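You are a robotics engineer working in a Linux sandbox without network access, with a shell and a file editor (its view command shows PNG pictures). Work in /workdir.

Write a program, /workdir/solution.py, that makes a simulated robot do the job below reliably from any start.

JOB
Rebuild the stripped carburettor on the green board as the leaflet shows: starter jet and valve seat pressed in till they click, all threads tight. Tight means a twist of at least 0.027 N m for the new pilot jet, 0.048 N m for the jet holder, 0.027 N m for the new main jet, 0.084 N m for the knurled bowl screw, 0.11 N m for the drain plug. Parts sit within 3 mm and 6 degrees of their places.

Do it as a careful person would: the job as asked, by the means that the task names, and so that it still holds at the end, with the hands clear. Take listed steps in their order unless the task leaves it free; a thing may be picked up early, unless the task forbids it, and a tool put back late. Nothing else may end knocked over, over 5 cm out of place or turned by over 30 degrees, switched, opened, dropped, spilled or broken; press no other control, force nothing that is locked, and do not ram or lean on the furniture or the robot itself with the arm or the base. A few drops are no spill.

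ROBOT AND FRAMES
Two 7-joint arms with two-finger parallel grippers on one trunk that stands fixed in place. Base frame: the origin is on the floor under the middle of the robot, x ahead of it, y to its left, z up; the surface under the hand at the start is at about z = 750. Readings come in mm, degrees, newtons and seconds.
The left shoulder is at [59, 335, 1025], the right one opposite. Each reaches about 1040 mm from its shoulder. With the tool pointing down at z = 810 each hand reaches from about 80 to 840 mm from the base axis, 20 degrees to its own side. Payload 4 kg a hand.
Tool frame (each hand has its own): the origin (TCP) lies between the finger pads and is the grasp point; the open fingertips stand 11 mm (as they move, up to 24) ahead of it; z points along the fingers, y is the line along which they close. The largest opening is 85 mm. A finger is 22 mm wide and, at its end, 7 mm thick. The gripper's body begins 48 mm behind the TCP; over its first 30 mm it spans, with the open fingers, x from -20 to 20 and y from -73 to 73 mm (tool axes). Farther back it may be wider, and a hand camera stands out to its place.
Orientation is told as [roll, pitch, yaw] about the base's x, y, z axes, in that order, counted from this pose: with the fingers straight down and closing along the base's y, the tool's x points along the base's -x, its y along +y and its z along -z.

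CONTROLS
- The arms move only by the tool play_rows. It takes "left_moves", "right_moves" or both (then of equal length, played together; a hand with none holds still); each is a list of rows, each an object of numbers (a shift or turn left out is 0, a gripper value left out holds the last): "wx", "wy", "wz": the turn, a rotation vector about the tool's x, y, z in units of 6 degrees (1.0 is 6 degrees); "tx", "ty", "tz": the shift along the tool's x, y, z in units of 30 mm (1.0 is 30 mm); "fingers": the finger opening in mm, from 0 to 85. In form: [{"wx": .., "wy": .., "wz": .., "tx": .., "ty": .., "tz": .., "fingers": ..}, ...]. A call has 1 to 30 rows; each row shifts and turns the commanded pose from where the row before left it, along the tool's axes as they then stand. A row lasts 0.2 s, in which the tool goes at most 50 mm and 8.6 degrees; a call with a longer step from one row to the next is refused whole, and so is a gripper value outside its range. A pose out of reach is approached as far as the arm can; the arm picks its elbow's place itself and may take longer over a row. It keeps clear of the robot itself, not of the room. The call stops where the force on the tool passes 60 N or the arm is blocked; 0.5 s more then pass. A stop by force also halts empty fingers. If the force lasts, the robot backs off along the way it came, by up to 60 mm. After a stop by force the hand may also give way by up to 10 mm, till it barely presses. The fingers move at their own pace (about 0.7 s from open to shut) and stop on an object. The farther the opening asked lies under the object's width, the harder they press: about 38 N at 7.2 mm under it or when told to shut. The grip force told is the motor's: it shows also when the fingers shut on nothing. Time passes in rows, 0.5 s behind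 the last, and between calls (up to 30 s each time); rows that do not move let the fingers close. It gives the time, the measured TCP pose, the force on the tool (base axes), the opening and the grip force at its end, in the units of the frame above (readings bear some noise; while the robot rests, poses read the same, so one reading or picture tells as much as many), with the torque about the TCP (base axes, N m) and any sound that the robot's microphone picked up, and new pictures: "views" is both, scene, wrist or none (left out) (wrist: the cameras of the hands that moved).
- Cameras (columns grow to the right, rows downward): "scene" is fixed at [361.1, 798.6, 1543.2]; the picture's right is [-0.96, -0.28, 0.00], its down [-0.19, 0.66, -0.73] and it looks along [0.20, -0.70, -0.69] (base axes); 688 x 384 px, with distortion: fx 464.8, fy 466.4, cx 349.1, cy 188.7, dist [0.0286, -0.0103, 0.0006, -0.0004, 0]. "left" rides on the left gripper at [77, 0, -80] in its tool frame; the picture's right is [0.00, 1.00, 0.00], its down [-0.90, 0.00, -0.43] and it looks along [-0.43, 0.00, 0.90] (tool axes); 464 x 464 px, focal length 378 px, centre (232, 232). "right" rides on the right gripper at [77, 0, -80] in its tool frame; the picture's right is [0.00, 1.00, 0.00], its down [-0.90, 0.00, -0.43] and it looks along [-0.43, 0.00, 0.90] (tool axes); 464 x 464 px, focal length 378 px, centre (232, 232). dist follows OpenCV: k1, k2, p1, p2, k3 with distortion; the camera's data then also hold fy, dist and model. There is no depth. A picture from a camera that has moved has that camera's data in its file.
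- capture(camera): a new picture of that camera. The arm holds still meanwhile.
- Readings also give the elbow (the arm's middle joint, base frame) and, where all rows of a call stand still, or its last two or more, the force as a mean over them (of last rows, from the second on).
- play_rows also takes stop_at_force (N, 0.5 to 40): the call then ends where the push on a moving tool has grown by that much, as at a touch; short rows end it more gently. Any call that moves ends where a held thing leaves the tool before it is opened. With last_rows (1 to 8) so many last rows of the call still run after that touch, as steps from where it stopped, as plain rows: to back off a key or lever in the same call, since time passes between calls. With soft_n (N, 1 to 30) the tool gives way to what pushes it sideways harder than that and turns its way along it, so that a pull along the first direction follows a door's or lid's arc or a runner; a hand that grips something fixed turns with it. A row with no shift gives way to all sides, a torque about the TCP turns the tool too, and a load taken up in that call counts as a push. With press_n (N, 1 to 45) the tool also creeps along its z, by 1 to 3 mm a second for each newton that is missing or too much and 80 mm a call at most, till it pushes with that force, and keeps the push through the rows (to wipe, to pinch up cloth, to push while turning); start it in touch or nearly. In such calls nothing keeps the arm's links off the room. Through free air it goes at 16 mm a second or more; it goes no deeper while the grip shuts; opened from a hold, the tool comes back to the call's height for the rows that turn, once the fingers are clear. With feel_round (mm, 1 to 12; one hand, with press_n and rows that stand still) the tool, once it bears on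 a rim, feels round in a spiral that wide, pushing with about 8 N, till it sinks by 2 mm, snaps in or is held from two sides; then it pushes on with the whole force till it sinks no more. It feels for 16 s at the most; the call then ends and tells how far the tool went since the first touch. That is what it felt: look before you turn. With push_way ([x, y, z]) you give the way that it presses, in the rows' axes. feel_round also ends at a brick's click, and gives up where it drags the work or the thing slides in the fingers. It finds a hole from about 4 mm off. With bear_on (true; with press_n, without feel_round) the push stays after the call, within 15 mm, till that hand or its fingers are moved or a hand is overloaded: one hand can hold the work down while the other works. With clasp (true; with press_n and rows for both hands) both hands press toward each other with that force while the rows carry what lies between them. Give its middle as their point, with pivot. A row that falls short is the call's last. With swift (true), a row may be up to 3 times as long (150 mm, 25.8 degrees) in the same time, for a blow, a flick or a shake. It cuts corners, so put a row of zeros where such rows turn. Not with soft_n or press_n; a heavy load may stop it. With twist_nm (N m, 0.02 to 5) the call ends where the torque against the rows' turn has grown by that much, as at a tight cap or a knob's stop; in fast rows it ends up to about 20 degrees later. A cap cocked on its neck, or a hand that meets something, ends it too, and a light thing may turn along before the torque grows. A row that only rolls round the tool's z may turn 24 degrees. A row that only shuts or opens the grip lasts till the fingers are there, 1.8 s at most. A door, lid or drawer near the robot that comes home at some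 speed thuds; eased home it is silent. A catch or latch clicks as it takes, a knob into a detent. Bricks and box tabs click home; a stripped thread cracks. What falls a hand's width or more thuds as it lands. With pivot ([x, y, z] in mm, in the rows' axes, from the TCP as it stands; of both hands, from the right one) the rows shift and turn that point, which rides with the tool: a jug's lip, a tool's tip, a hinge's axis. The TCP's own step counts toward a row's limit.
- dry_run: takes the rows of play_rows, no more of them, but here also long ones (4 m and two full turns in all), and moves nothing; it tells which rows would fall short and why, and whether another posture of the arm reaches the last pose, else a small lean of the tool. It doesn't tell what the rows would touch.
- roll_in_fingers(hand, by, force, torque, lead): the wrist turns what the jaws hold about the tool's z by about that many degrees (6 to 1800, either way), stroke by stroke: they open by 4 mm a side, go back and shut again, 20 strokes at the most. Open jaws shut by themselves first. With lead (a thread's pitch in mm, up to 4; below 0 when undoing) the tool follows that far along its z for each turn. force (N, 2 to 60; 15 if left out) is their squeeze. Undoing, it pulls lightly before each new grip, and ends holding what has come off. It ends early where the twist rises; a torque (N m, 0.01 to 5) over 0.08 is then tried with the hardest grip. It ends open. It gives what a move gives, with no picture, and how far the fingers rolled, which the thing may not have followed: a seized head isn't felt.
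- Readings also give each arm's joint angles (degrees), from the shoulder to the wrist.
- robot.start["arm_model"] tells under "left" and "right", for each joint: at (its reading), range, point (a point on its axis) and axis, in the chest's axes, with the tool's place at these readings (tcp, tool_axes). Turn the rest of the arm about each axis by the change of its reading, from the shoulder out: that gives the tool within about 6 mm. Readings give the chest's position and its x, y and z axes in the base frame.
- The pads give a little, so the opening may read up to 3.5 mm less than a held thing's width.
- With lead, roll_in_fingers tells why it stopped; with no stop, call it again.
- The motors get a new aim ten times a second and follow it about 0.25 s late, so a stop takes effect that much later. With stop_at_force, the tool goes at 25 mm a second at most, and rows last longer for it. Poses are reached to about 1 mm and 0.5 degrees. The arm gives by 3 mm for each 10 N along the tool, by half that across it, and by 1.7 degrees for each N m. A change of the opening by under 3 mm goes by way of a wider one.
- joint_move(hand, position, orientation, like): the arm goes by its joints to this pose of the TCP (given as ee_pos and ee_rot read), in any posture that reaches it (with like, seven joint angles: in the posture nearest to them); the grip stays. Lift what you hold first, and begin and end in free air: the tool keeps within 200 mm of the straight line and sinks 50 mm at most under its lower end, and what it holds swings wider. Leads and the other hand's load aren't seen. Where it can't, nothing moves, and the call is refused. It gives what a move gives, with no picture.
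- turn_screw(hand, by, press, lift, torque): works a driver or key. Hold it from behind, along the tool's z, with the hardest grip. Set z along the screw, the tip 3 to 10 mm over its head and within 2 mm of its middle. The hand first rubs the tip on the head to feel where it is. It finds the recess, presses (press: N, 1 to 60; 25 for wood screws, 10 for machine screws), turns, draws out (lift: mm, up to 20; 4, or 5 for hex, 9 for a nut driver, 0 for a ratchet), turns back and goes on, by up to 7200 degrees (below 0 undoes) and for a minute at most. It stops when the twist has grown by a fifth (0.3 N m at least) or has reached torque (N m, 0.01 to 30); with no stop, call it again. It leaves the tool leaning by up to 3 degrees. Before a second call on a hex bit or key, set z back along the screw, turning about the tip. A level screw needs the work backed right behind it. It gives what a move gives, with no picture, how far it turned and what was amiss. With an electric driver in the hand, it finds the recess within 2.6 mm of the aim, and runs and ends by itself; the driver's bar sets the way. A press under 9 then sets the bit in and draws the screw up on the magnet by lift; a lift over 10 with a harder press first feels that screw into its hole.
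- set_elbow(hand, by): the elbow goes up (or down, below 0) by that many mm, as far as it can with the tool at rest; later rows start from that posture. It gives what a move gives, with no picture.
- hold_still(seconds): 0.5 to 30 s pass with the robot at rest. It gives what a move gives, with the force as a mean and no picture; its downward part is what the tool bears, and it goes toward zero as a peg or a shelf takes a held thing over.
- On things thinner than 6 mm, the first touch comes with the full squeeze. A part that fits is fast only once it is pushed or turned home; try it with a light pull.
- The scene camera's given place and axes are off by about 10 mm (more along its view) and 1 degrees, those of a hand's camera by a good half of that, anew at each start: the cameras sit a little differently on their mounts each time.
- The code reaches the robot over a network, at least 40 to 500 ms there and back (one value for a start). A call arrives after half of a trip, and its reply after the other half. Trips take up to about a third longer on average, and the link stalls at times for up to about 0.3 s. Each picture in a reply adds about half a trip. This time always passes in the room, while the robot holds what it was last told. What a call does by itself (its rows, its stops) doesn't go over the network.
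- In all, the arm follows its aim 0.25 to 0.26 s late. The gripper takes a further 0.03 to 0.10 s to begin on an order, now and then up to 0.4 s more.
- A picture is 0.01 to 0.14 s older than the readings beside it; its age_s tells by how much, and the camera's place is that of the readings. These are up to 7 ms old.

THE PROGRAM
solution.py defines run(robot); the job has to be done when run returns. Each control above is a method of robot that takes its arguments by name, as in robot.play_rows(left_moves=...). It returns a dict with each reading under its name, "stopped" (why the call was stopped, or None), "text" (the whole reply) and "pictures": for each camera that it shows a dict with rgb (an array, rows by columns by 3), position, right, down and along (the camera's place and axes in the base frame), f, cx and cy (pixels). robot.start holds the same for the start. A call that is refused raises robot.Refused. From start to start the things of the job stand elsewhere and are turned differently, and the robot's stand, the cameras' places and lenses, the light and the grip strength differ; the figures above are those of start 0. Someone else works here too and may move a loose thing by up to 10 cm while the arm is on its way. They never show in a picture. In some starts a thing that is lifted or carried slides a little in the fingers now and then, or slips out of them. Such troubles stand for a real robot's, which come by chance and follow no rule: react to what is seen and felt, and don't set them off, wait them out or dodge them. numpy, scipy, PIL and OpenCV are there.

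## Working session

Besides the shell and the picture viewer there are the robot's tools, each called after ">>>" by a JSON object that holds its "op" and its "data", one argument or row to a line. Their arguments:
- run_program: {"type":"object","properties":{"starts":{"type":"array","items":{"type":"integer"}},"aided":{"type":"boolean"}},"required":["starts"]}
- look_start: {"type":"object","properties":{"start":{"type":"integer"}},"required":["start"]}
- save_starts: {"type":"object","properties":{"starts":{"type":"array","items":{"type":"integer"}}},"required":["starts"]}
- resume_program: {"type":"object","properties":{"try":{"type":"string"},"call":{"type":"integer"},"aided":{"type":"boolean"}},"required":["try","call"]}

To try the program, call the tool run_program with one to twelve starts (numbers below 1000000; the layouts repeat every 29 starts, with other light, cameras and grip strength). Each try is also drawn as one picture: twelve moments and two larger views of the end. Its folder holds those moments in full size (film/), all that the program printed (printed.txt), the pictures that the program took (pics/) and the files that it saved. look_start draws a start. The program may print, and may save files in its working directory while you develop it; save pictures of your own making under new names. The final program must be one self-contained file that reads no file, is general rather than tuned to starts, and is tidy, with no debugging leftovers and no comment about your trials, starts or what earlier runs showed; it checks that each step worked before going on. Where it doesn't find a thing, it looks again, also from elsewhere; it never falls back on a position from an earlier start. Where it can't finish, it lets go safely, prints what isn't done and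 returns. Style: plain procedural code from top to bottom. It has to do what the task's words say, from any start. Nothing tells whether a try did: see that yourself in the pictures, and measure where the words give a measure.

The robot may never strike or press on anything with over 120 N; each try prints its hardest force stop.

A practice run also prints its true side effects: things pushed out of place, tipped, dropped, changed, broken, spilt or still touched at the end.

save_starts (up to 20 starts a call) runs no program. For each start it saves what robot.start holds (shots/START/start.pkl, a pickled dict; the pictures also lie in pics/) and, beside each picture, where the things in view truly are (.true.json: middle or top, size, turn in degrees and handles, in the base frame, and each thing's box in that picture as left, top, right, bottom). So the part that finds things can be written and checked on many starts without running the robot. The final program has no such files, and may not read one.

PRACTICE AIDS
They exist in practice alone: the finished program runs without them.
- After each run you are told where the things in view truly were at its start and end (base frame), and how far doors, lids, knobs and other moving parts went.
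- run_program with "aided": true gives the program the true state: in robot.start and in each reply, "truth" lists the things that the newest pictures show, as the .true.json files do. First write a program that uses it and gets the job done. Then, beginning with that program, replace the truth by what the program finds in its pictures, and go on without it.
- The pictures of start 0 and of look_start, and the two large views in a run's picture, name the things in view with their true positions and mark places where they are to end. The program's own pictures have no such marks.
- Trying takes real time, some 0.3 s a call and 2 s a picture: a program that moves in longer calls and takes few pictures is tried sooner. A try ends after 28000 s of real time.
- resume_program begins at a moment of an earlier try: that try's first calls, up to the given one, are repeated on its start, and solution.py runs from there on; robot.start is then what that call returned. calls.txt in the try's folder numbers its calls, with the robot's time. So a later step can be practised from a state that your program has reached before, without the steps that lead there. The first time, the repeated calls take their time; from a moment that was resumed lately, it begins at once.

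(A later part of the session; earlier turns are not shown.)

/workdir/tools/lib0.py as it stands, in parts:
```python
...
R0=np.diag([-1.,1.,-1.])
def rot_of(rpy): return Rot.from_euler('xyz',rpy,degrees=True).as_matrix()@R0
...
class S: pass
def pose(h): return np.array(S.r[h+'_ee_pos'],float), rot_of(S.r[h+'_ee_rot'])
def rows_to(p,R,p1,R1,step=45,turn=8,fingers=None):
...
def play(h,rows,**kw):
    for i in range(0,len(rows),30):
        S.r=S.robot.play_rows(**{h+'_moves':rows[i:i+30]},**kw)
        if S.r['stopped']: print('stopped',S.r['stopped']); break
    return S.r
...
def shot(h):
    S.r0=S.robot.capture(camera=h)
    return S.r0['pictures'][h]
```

View /workdir/v/a.png

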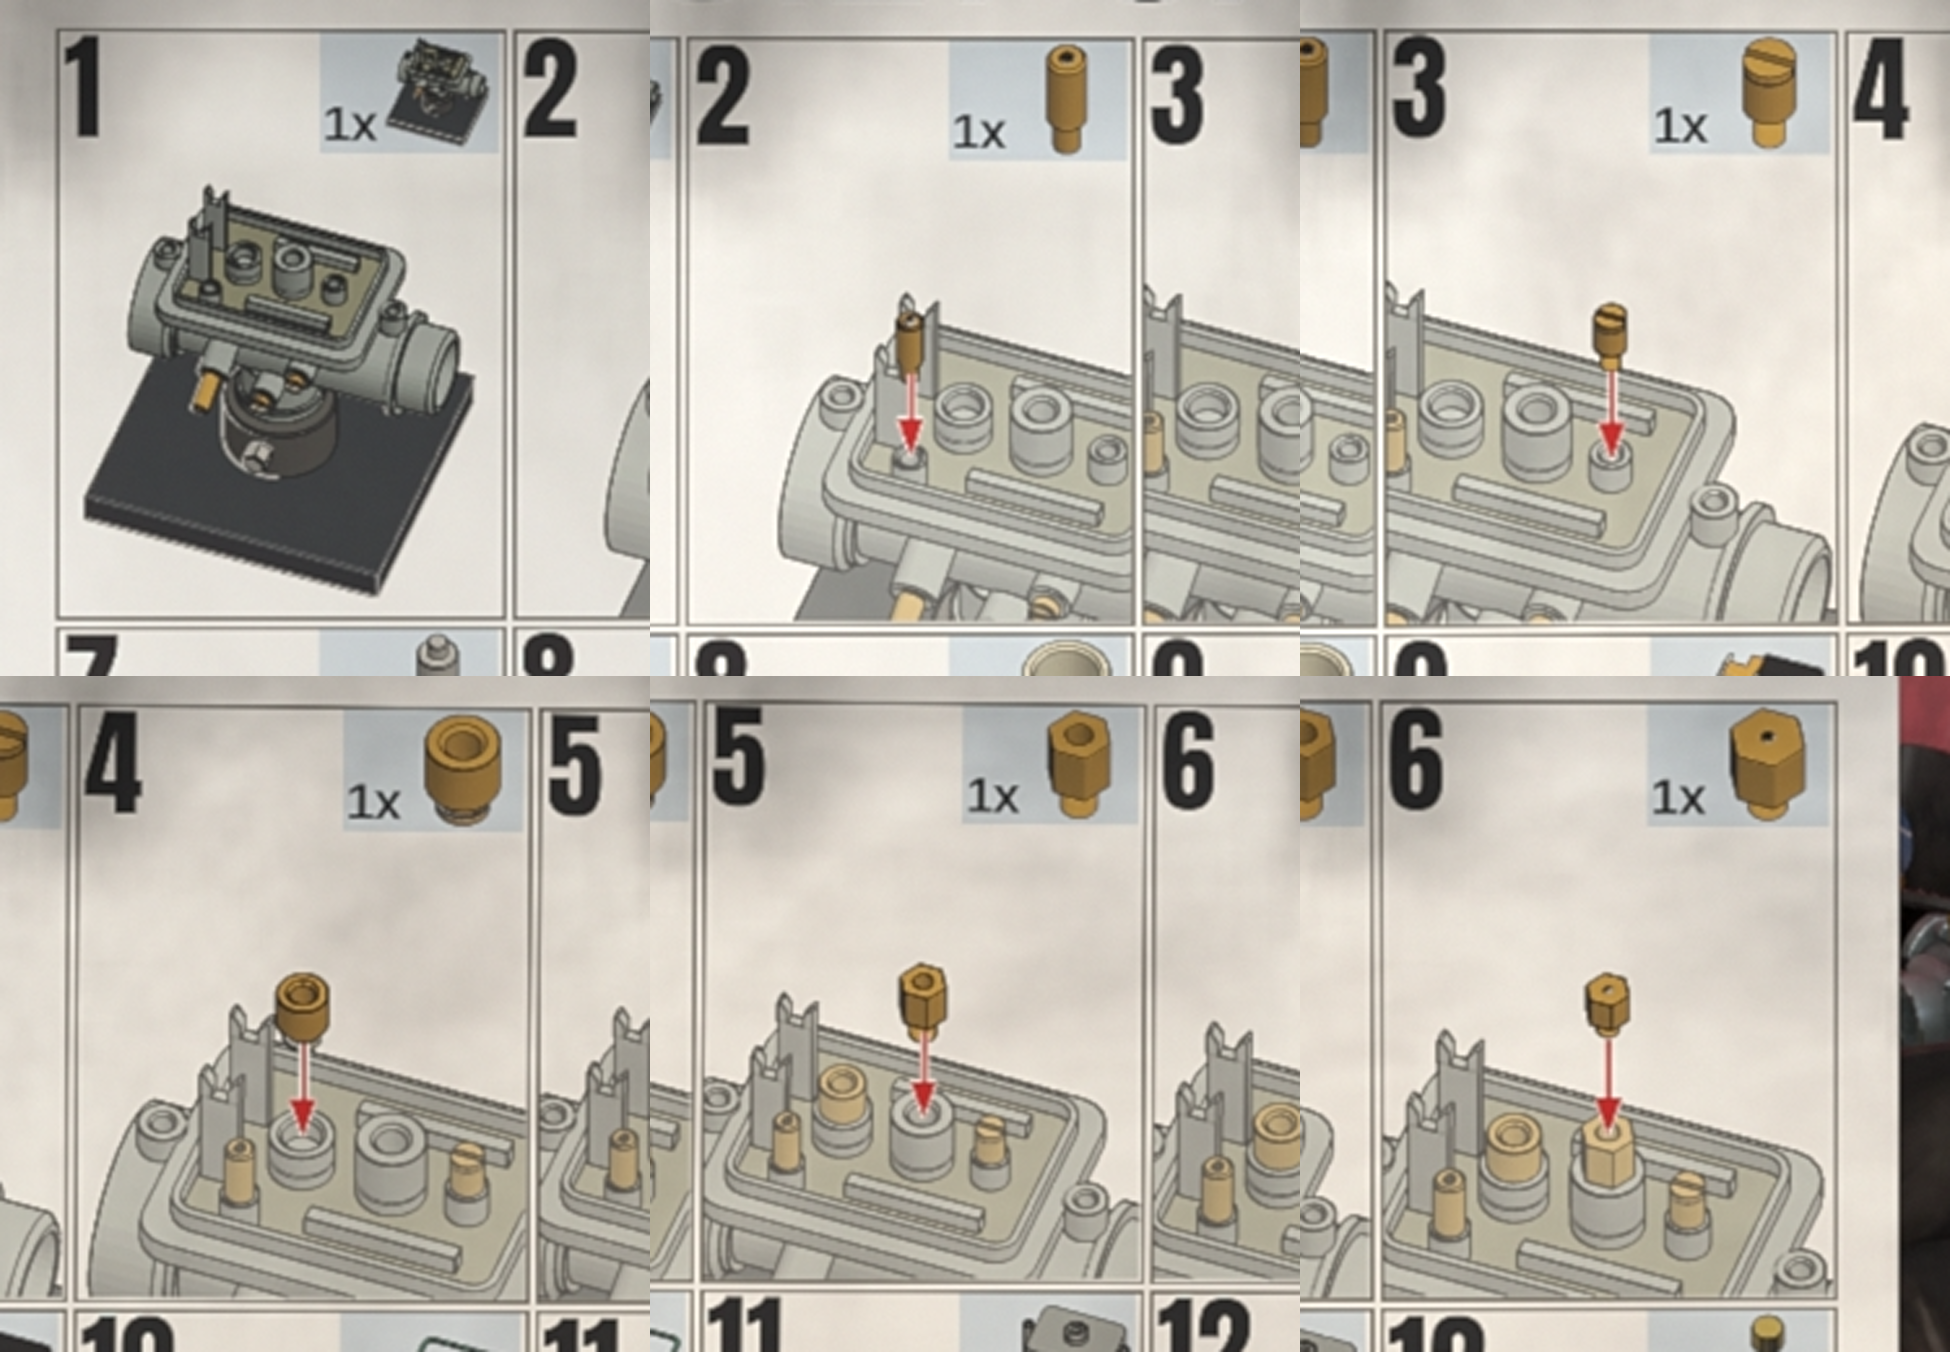

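View /workdir/v/b.png

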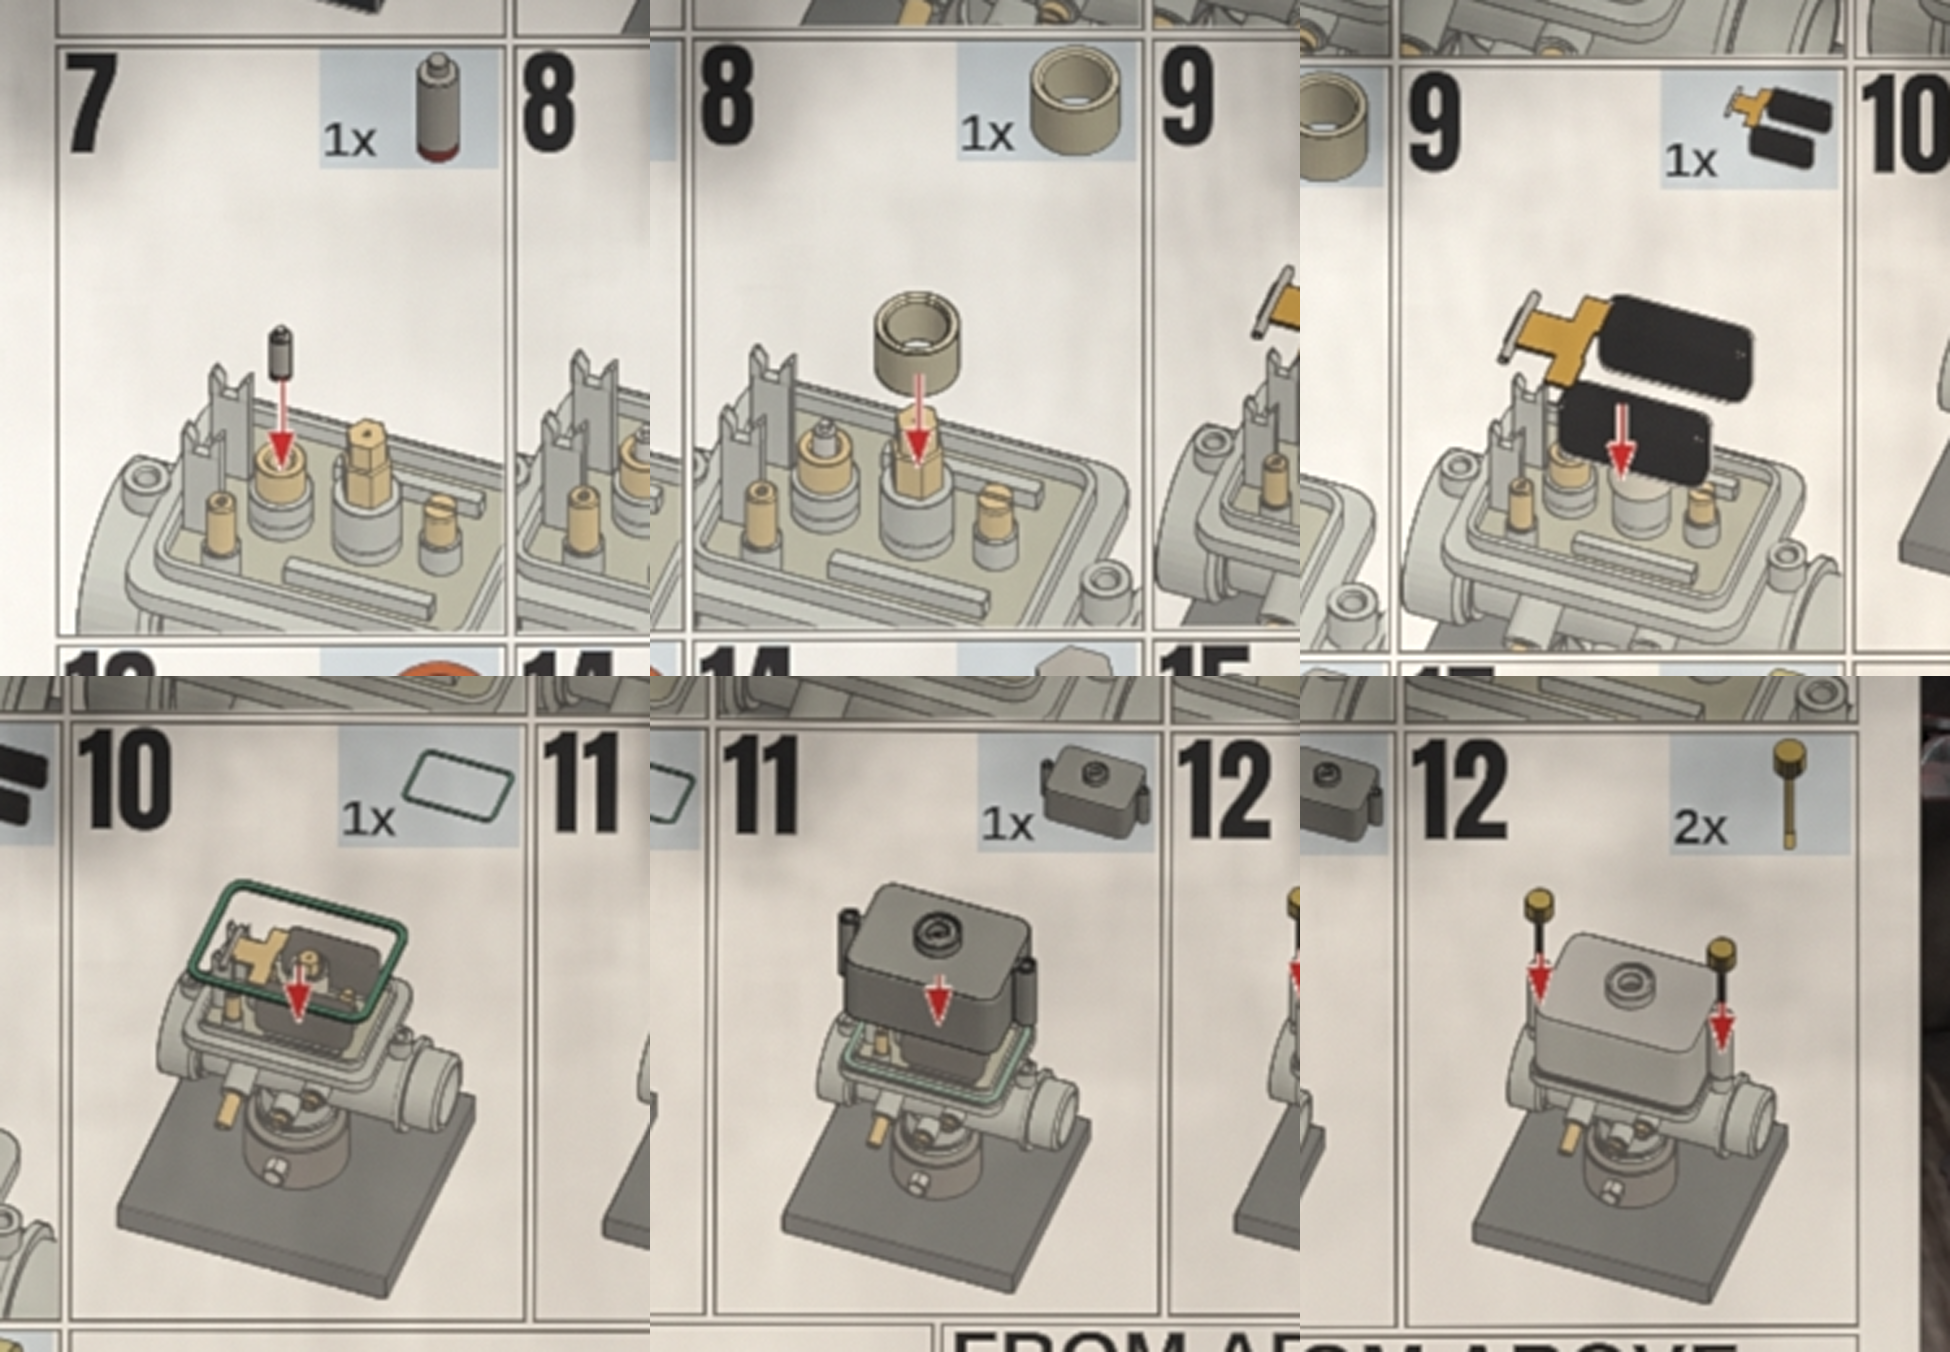

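View /workdir/v/c.png

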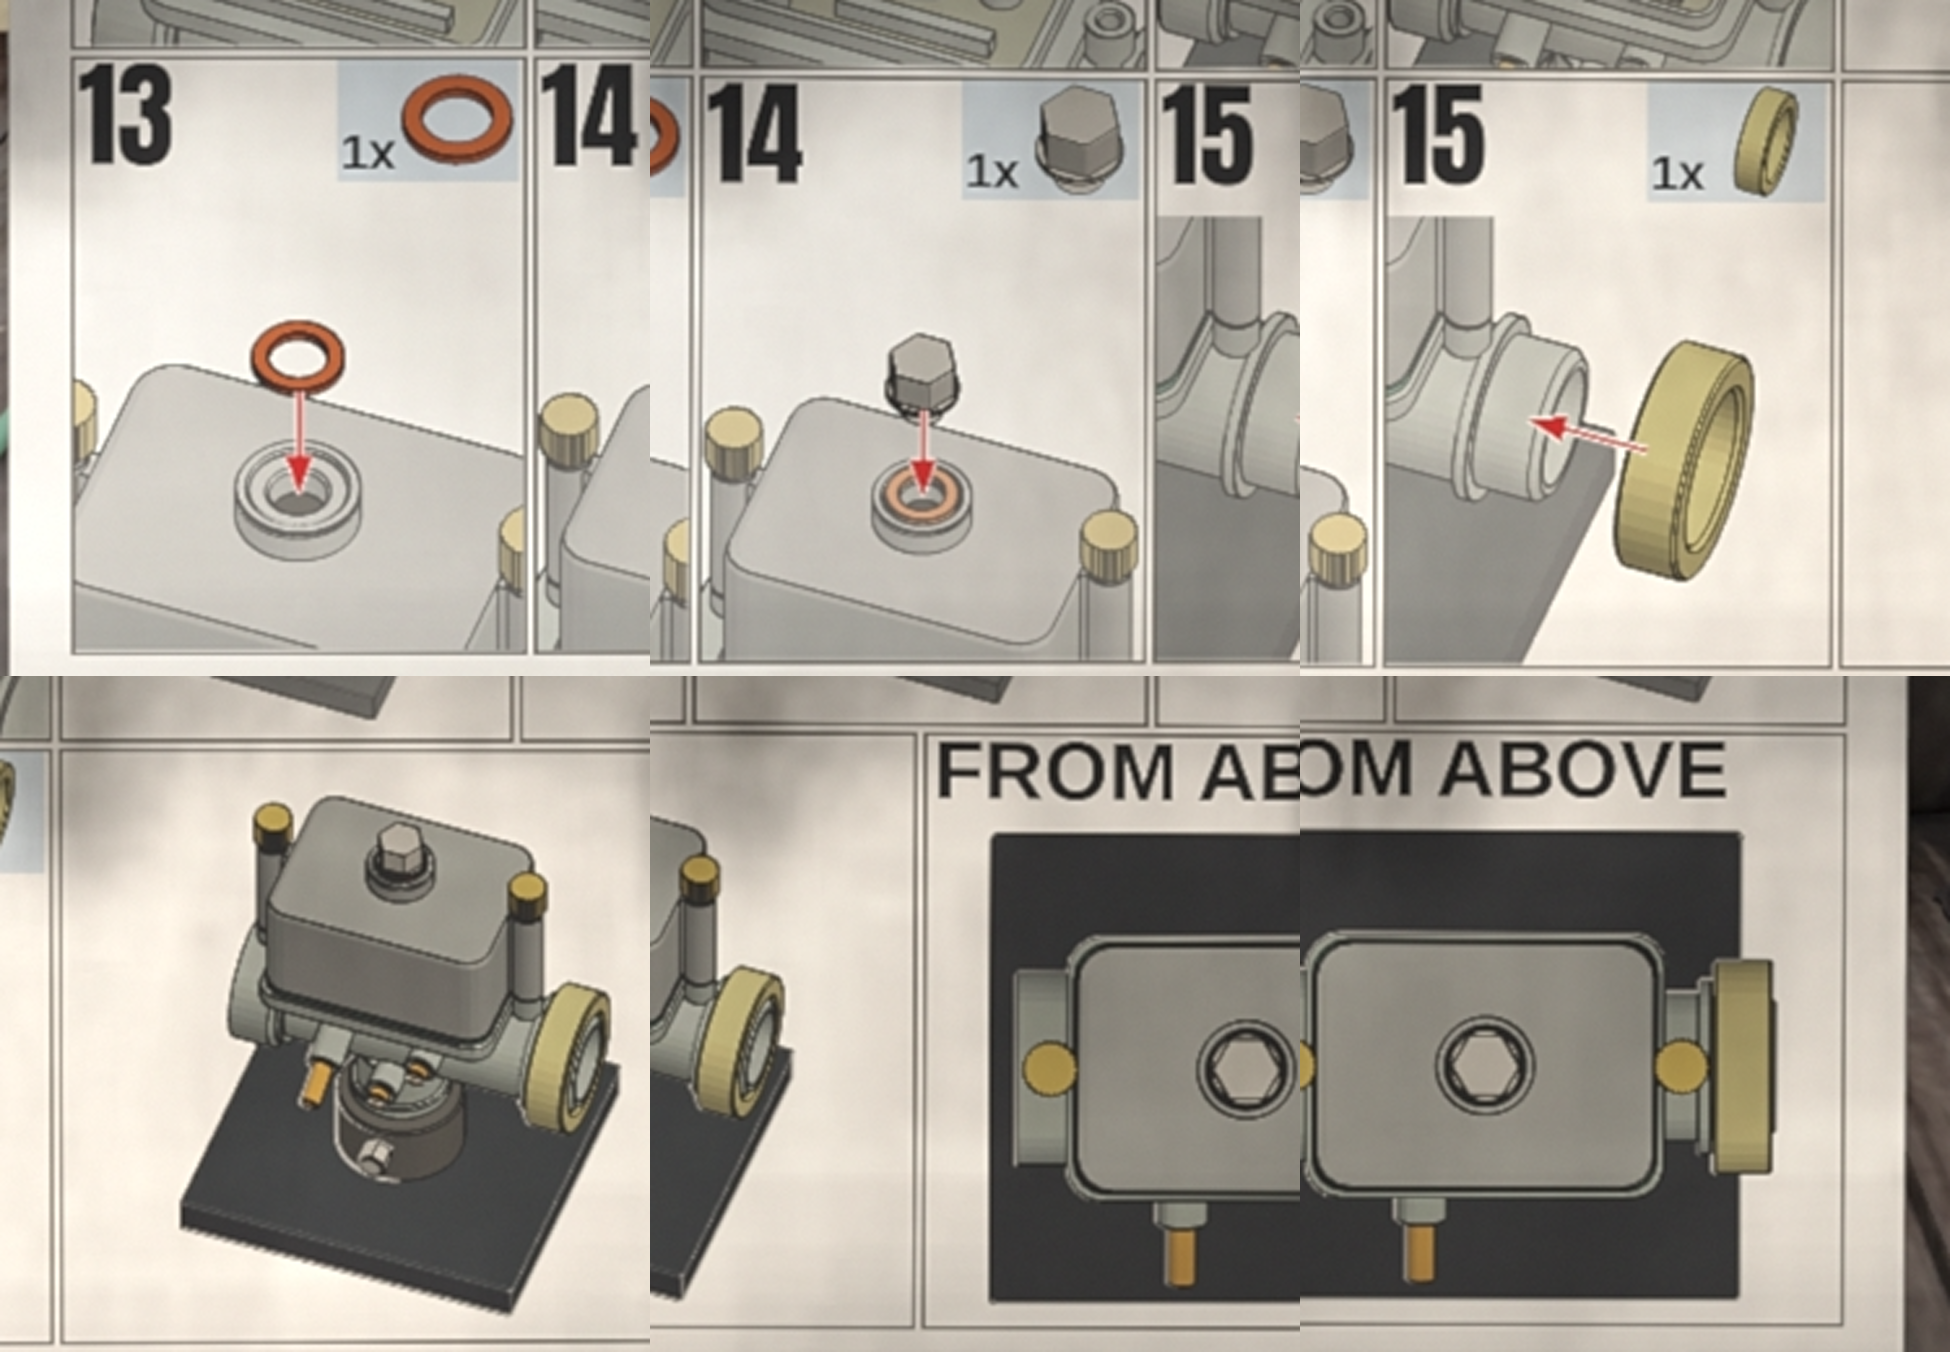

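```bash
cd /workdir; cat tools/lib0.py > solution.py; cat >> solution.py <<'E'
def run(robot):
    S.robot=robot; S.r=robot.start
    cmd={h:pose(h) for h in('left','right')}
    def go(h,p1,R1,**kw):
        p,R=cmd[h]; p1=np.array(p1,float)
        r=play(h,rows_to(p,R,p1,R1,fingers=kw.pop('fingers',None),step=kw.pop('step',45)),**kw); cmd[h]=(p1,R1)
        q,Q=pose(h)
        print(h,np.round(p1,1),'err',np.round(q-p1,1),np.round(np.degrees(Rot.from_matrix(Q@R1.T).as_rotvec()),2),r['t'],r[h+'_joint angles'],r[h+'_gripper_width'])
    pics=[]
    def sh(h):
        p=shot(h); p['tcp']=pose(h); p['hand']=h; p['w']=S.r[h+'_gripper_width']; pics.append(p)
    B=np.array([510,-23,875.])
    go('right',[450,-420,1060],R0)
    for yaw in (0,50,100,150,195,240,285):
        R=rot_of([0,0,yaw])
        go('left',B-R@[12,0,50],R); sh('left')
    go('left',B+[0,0,120],rot_of([0,0,150]));sh('left')
    for yaw,tilt in ((150,25),(60,25),(60,-30),(150,-30),(240,-30)):
        R=rot_of([0,0,yaw])@Rot.from_euler('y',-tilt,degrees=True).as_matrix().T
        R=Rot.from_euler('z',yaw,degrees=True).as_matrix()@rot_of([0,tilt,0])
        go('left',B-R@[8,0,65],R); sh('left')
    R=rot_of([0,0,90]); p=np.array([560,100,900.])
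    go('left',[520,50,960],rot_of([0,0,160]))
    go('left',p,R)
    for i in range(3):
        S.r=robot.hold_still(seconds=1); print(pose('left')[0]-p)
    for d in ([0.5,0,0],[0.5,0,0],[0.5,0,0],[0.5,0,0],[-0.5,0,0],[-0.5,0,0],[-0.5,0,0],[0,1,0],[0,1,0],[0,-1,0],[0,-1,0],[0,0,-1],[0,0,-1],[0,0,1],[0,0,0],[0,0,-10],[0,0,-10],[0,0,10]):
        p=p+d; go('left',p,R)
    for w in (60,40,25,15,8,0):
        go('left',p,R,fingers=w); S.r=robot.hold_still(seconds=1); sh('left'); print(S.r['left_gripper_width'],S.r['left_grip_force'])
    print(S.r['text'])
    pickle.dump(pics,open('pics.pkl','wb'))
E
```

```text
(no output)
```

>>> {"op": "run_program", "data": {
  "starts": [0]
}}

```text
start 0: the program ran to its end; ended at 78 s after 68 calls; force stops 0; side effects: none; picture: runs/005_start0/film.png
truly, at the start (base frame, mm): stripped carburettor body middle [508.0, -23.0, 830.0], turned 150.0 degrees; twin float middle [610.0, 263.0, 769.0], turned 177.0 degrees; jet baffle middle [626.0, -50.0, 768.0], turned -175.0 degrees; bowl gasket middle [655.0, -180.0, 772.0], turned -90.0 degrees; washed float bowl middle [484.0, -199.0, 786.0], turned 60.0 degrees; copper washer middle [605.0, -262.0, 772.0], turned -90.0 degrees; intake collar middle [521.0, -285.0, 787.0], turned 180.0 degrees; new pilot jet middle [648.0, 173.0, 769.0], turned 62.0 degrees; starter jet middle [488.0, 129.0, 772.0], turned 110.0 degrees; float valve seat middle [635.0, 47.0, 769.0], turned 62.0 degrees; jet holder middle [643.0, -18.0, 771.0], turned -62.0 degrees; new main jet middle [677.0, 255.0, 768.0], turned 114.0 degrees; drain plug middle [583.0, -335.0, 771.0], turned -56.0 degrees; knurled bowl screw middle [675.0, -262.0, 793.0], turned -90.0 degrees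; knurled bowl screw middle [675.0, -307.0, 793.0], turned -90.0 degrees; green job board middle [590.0, -40.0, 780.0], turned -90.0 degrees
truly, at the end (base frame, mm): stripped carburettor body middle [508.0, -23.0, 830.0], turned 150.0 degrees; twin float middle [610.0, 263.0, 769.0], turned 177.0 degrees; jet baffle middle [626.0, -50.0, 768.0], turned -175.0 degrees; bowl gasket middle [655.0, -180.0, 772.0], turned -90.0 degrees; washed float bowl middle [484.0, -199.0, 786.0], turned 60.0 degrees; copper washer middle [605.0, -262.0, 772.0], turned -90.0 degrees; intake collar middle [521.0, -285.0, 787.0], turned 180.0 degrees; starter jet middle [488.0, 129.0, 772.0], turned 110.0 degrees; float valve seat middle [635.0, 47.0, 769.0], turned 62.0 degrees; jet holder middle [643.0, -18.0, 771.0], turned -62.0 degrees; new main jet middle [677.0, 255.0, 768.0], turned 114.0 degrees; drain plug middle [583.0, -335.0, 771.0], turned -56.0 degrees; knurled bowl screw middle [675.0, -262.0, 793.0], turned -90.0 degrees; knurled bowl screw middle [675.0, -307.0, 793.0], turned -90.0 degrees; green job board middle [590.0, -40.0, 780.0], turned -90.0 degrees; fuel tap lever middle [750.0, -97.0, 759.0], turned to 0.0 degrees (shut 0.0, open 90.0)
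truly, parts that move: fuel tap lever turns from 0 (shut) to 90 (open) degrees: 0 at the start, 0 to 0 on the way, 0 at the end
-35.5, 35.4, 31.4, 86.8, 175.3] 85.2
left [560.5 100.  898. ] err [ -14.  -241.1   -0.5] [   0.42   -0.4  -140.3 ] 56.2 [35.2, 62.9, -35.5, 35.6, 31.4, 86.6, 175.3] 85.2
left [560.5 100.  899. ] err [ -14.  -241.1    0. ] [   0.42   -0.4  -140.3 ] 57.1 [35.2, 62.8, -35.5, 35.5, 31.4, 86.8, 175.3] 85.2
left [560.5 100.  899. ] err [ -14.  -241.1    0. ] [   0.42   -0.4  -140.3 ] 57.9 [35.2, 62.8, -35.5, 35.5, 31.4, 86.8, 175.3] 85.2
left [560.5 100.  889. ] err [ -14.1 -240.7    0.3] [   0.59   -0.48 -140.3 ] 58.8 [34.9, 63.1, -35.4, 36.9, 31.5, 85.3, 174.9] 85.2
left [560.5 100.  879. ] err [ -13.9 -240.9   -0.4] [   0.42   -0.4  -140.2 ] 59.6 [34.7, 63.5, -35.3, 38.0, 31.6, 84.0, 174.6] 85.2
left [560.5 100.  889. ] err [-1.390e+01 -2.404e+02  2.000e-01] [   0.47   -0.52 -140.3 ] 60.5 [34.9, 63.0, -35.4, 36.9, 31.4, 85.3, 175.0] 85.2
left [560.5 100.  889. ] err [ -13.8 -240.4    0. ] [   0.42   -0.4  -140.3 ] 61.7 [34.9, 63.1, -35.4, 36.9, 31.4, 85.3, 175.0] 60.4
60.4 0.1
left [560.5 100.  889. ] err [ -13.8 -240.4    0. ] [   0.47   -0.52 -140.3 ] 64.7 [34.9, 63.1, -35.4, 36.9, 31.4, 85.3, 175.0] 40.1
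40.1 0.1
left [560.5 100.  889. ] err [-1.380e+01 -2.404e+02  1.000e-01] [   0.47   -0.52 -140.3 ] 67.6 [34.9, 63.1, -35.4, 36.9, 31.4, 85.3, 175.0] 25.3
25.3 0.0
left [560.5 100.  889. ] err [-1.380e+01 -2.404e+02  1.000e-01] [   0.47   -0.52 -140.3 ] 70.6 [34.9, 63.1, -35.4, 36.9, 31.4, 85.3, 175.0] 15.1
15.1 0.0
left [560.5 100.  889. ] err [-1.380e+01 -2.404e+02  1.000e-01] [   0.47   -0.52 -140.3 ] 73.5 [34.9, 63.1, -35.4, 36.9, 31.4, 85.3, 175.0] 9.0
9.0 0.0
left [560.5 100.  889. ] err [-1.380e+01 -2.404e+02  1.000e-01] [   0.47   -0.52 -140.3 ] 76.4 [34.9, 63.1, -35.4, 36.9, 31.4, 85.3, 175.0] 0.0
0.0 30.8
t: 78.1
left_ee_pos: [546.7, -140.4, 889.1]
left_ee_rot: [0.2, -0.5, -50.3]
left_contact_force: [-0.3, -0.7, 0.0]
left_mean force: [0.12, 0.09, -0.02]
left_torque: [-0.01, 0.0, 0.0]
left_gripper_width: 0.0
left_grip_force: 30.8
left_joint angles: [34.9, 63.1, -35.4, 36.9, 31.4, 85.3, 175.0]
left_elbow: [369.9, 122.4, 1217.6]
right_ee_pos: [449.1, -418.7, 1058.0]
right_ee_rot: [0.0, 0.0, 0.0]
right_contact_force: [1.2, -0.1, -1.4]
right_mean force: [0.05, 0.19, -0.12]
right_torque: [0.0, 0.03, -0.01]
right_gripper_width: 85.2
right_grip_force: 0.1
right_joint angles: [-61.1, 30.2, -77.1, 88.3, 29.5, 85.0, 163.1]
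right_elbow: [149.9, -515.2, 1392.5]
chest position: [-0.1, 0.0, 1024.7]
chest axes: [[1.0, 0.0, 0.0], [0.0, 1.0, 0.0], [0.0, 0.0, 1.0]]
```

```bash
cd /workdir; head -40 runs/005_start0/printed.txt; python3 - <<'E'
import pickle,cv2,numpy as np
P=pickle.load(open('runs/005_start0/pics.pkl','rb'))
ims=[p['rgb'][...,::-1].copy() for p in P]
cv2.imwrite('v/a.png',np.vstack([np.hstack(ims[i*4:i*4+4]) for i in range(3)]))
E
```

```text
right [ 450. -420. 1060.] err [-1.2  0.4 -2. ] [ 0.1 -0.1 -0.1] 1.6 [-61.3, 30.3, -77.2, 88.3, 29.4, 85.0, 163.2] 85.2
left [522. -23. 925.] err [-0.4 -0.3  1.3] [0. 0. 0.] 4.4 [21.2, 46.9, -34.9, 65.4, 25.6, 74.9, 126.3] 85.2
left [517.7 -13.8 925. ] err [-0.  -1.2 -0.1] [0.14 0.01 0.  ] 7.5 [25.3, 43.7, -23.5, 67.8, 16.9, 71.9, 81.7] 85.2
left [507.9 -11.2 925. ] err [-0.8 -0.5  1.1] [ 0.13 -0.18  0.1 ] 9.8 [31.2, 40.5, -11.8, 71.0, 8.4, 69.3, 36.7] 85.2
left [499.6 -17.  925. ] err [ 0.1 -0.4  0.8] [ 0.1   0.17 -0.2 ] 12.2 [38.1, 39.6, -0.1, 71.6, 0.0, 69.0, -8.0] 85.2
left [498.4 -26.1 925. ] err [ 0.5  0.1 -0.2] [-0.12  0.07  0.1 ] 14.3 [44.4, 40.1, 10.6, 71.1, -7.5, 69.4, -48.8] 85.2
left [504.  -33.4 925. ] err [ 0.1 -0.1  0. ] [-0.05 -0.09  0.2 ] 16.4 [50.0, 42.0, 21.3, 69.2, -14.9, 71.3, -89.2] 85.2
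left [513.1 -34.6 925. ] err [-0.6  0.2  0.2] [-0.02 -0.32  0.1 ] 18.5 [54.9, 44.4, 33.1, 67.7, -23.4, 73.9, -128.3] 85.2
left [510. -23. 995.] err [ 0.8 -0.4  0.4] [-0.19 -0.12 -0.1 ] 22.8 [38.6, 38.3, 1.3, 60.8, -0.8, 80.6, -7.3] 85.2
left [479.9  -5.6 930.5] err [ 1.   0.1 -0.6] [-0.08  0.05  0.16] 24.6 [44.6, 23.3, 4.8, 106.4, 6.0, 25.9, -15.7] 85.2
left [527.4   7.1 930.5] err [-0.6 -0.3 -0.7] [-0.13 -0.03 -0.26] 27.9 [0.8, 49.8, -43.8, 70.0, 7.3, 68.6, 85.4] 85.2
left [497.2 -45.1 935.3] err [-1.  -1.1  0. ] [ 0.   0.  -0.3] 30.4 [47.3, 51.5, -18.0, 56.4, 39.5, 91.2, 54.0] 85.2
left [532.1 -35.8 935.3] err [-21.3  -4.3  -1.2] [  0.1   -0.15 -51.5 ] 33.2 [50.5, 68.4, 20.1, 17.7, 1.3, 118.0, 42.8] 85.2
left [ 5.228e+02 -9.000e-01  9.353e+02] err [-11.9 -38.2  -0.9] [ 8.000e-02 -8.100e-01 -1.405e+02] 34.3 [50.3, 67.7, 19.8, 18.9, 1.1, 117.2, 41.9] 85.2
left [520.  50. 960.] err [ 2.570e+01 -1.258e+02 -1.000e-01] [   0.52   -0.52 -140.3 ] 37.4 [39.3, 48.9, -1.4, 47.0, 1.2, 83.5, 120.0] 85.2
left [560. 100. 900.] err [ -13.4 -241.    -0.5] [   0.59   -0.48 -140.3 ] 40.1 [35.1, 62.8, -35.7, 35.5, 31.6, 86.8, 175.3] 85.2
[ -13.8 -241.1   -0.7]
[ -13.8 -241.1   -0.8]
[ -13.8 -241.1   -0.8]
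left [560.5 100.  900. ] err [ -15.5 -241.2    0.3] [   0.47   -0.52 -140.3 ] 45.9 [35.2, 62.6, -35.6, 35.7, 31.4, 86.8, 175.1] 85.2
left [561. 100. 900.] err [ -15.9 -241.1    0. ] [   0.42   -0.4  -140.3 ] 46.8 [35.2, 62.6, -35.6, 35.7, 31.4, 86.8, 175.2] 85.2
left [561.5 100.  900. ] err [ -16.5 -241.1    0. ] [   0.42   -0.4  -140.3 ] 47.6 [35.2, 62.6, -35.6, 35.7, 31.4, 86.8, 175.2] 85.2
left [562. 100. 900.] err [-1.660e+01 -2.422e+02 -1.000e-01] [   0.42   -0.4  -140.3 ] 48.5 [35.4, 62.8, -35.5, 35.3, 31.4, 87.0, 175.2] 85.2
left [561.5 100.  900. ] err [ -16.1 -242.1    0. ] [   0.42   -0.4  -140.3 ] 49.3 [35.4, 62.8, -35.5, 35.3, 31.4, 87.0, 175.2] 85.2
left [561. 100. 900.] err [ -15.6 -242.1    0. ] [   0.42   -0.4  -140.3 ] 50.2 [35.4, 62.8, -35.5, 35.3, 31.4, 87.0, 175.2] 85.2
left [560.5 100.  900. ] err [-1.440e+01 -2.407e+02  2.000e-01] [   0.42   -0.4  -140.3 ] 51.0 [35.2, 62.7, -35.6, 35.5, 31.4, 86.9, 175.3] 85.2
left [560.5 101.  900. ] err [ -14.  -242.9    0.4] [   0.42   -0.4  -140.3 ] 51.9 [35.4, 62.9, -35.5, 35.0, 31.4, 87.1, 175.4] 85.2
left [560.5 102.  900. ] err [ -12.8 -244.3   -0.8] [   0.42   -0.4  -140.3 ] 52.8 [35.5, 63.2, -35.5, 34.4, 31.5, 87.4, 175.6] 85.2
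left [560.5 101.  900. ] err [ -13.7 -243.    -0.3] [   0.47   -0.52 -140.3 ] 53.6 [35.4, 63.0, -35.5, 34.9, 31.4, 87.1, 175.4] 85.2
left [560.5 100.  900. ] err [-1.400e+01 -2.411e+02 -2.000e-01] [   0.42   -0.4  -140.3 ] 54.5 [35.2, 62.8, -35.5, 35.3, 31.4, 86.9, 175.3] 85.2
left [560.5 100.  899. ] err [ -14.1 -241.1   -0.4] [   0.42   -0.4  -140.3 ] 55.3 [35.2, 62.9, -35.5, 35.4, 31.4, 86.8, 175.3] 85.2
left [560.5 100.  898. ] err [ -14.  -241.1   -0.5] [   0.42   -0.4  -140.3 ] 56.2 [35.2, 62.9, -35.5, 35.6, 31.4, 86.6, 175.3] 85.2
left [560.5 100.  899. ] err [ -14.  -241.1    0. ] [   0.42   -0.4  -140.3 ] 57.1 [35.2, 62.8, -35.5, 35.5, 31.4, 86.8, 175.3] 85.2
left [560.5 100.  899. ] err [ -14.  -241.1    0. ] [   0.42   -0.4  -140.3 ] 57.9 [35.2, 62.8, -35.5, 35.5, 31.4, 86.8, 175.3] 85.2
left [560.5 100.  889. ] err [ -14.1 -240.7    0.3] [   0.59   -0.48 -140.3 ] 58.8 [34.9, 63.1, -35.4, 36.9, 31.5, 85.3, 174.9] 85.2
left [560.5 100.  879. ] err [ -13.9 -240.9   -0.4] [   0.42   -0.4  -140.2 ] 59.6 [34.7, 63.5, -35.3, 38.0, 31.6, 84.0, 174.6] 85.2
left [560.5 100.  889. ] err [-1.390e+01 -2.404e+02  2.000e-01] [   0.47   -0.52 -140.3 ] 60.5 [34.9, 63.0, -35.4, 36.9, 31.4, 85.3, 175.0] 85.2
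left [560.5 100.  889. ] err [ -13.8 -240.4    0. ] [   0.42   -0.4  -140.3 ] 61.7 [34.9, 63.1, -35.4, 36.9, 31.4, 85.3, 175.0] 60.4
60.4 0.1
left [560.5 100.  889. ] err [ -13.8 -240.4    0. ] [   0.47   -0.52 -140.3 ] 64.7 [34.9, 63.1, -35.4, 36.9, 31.4, 85.3, 175.0] 40.1
```

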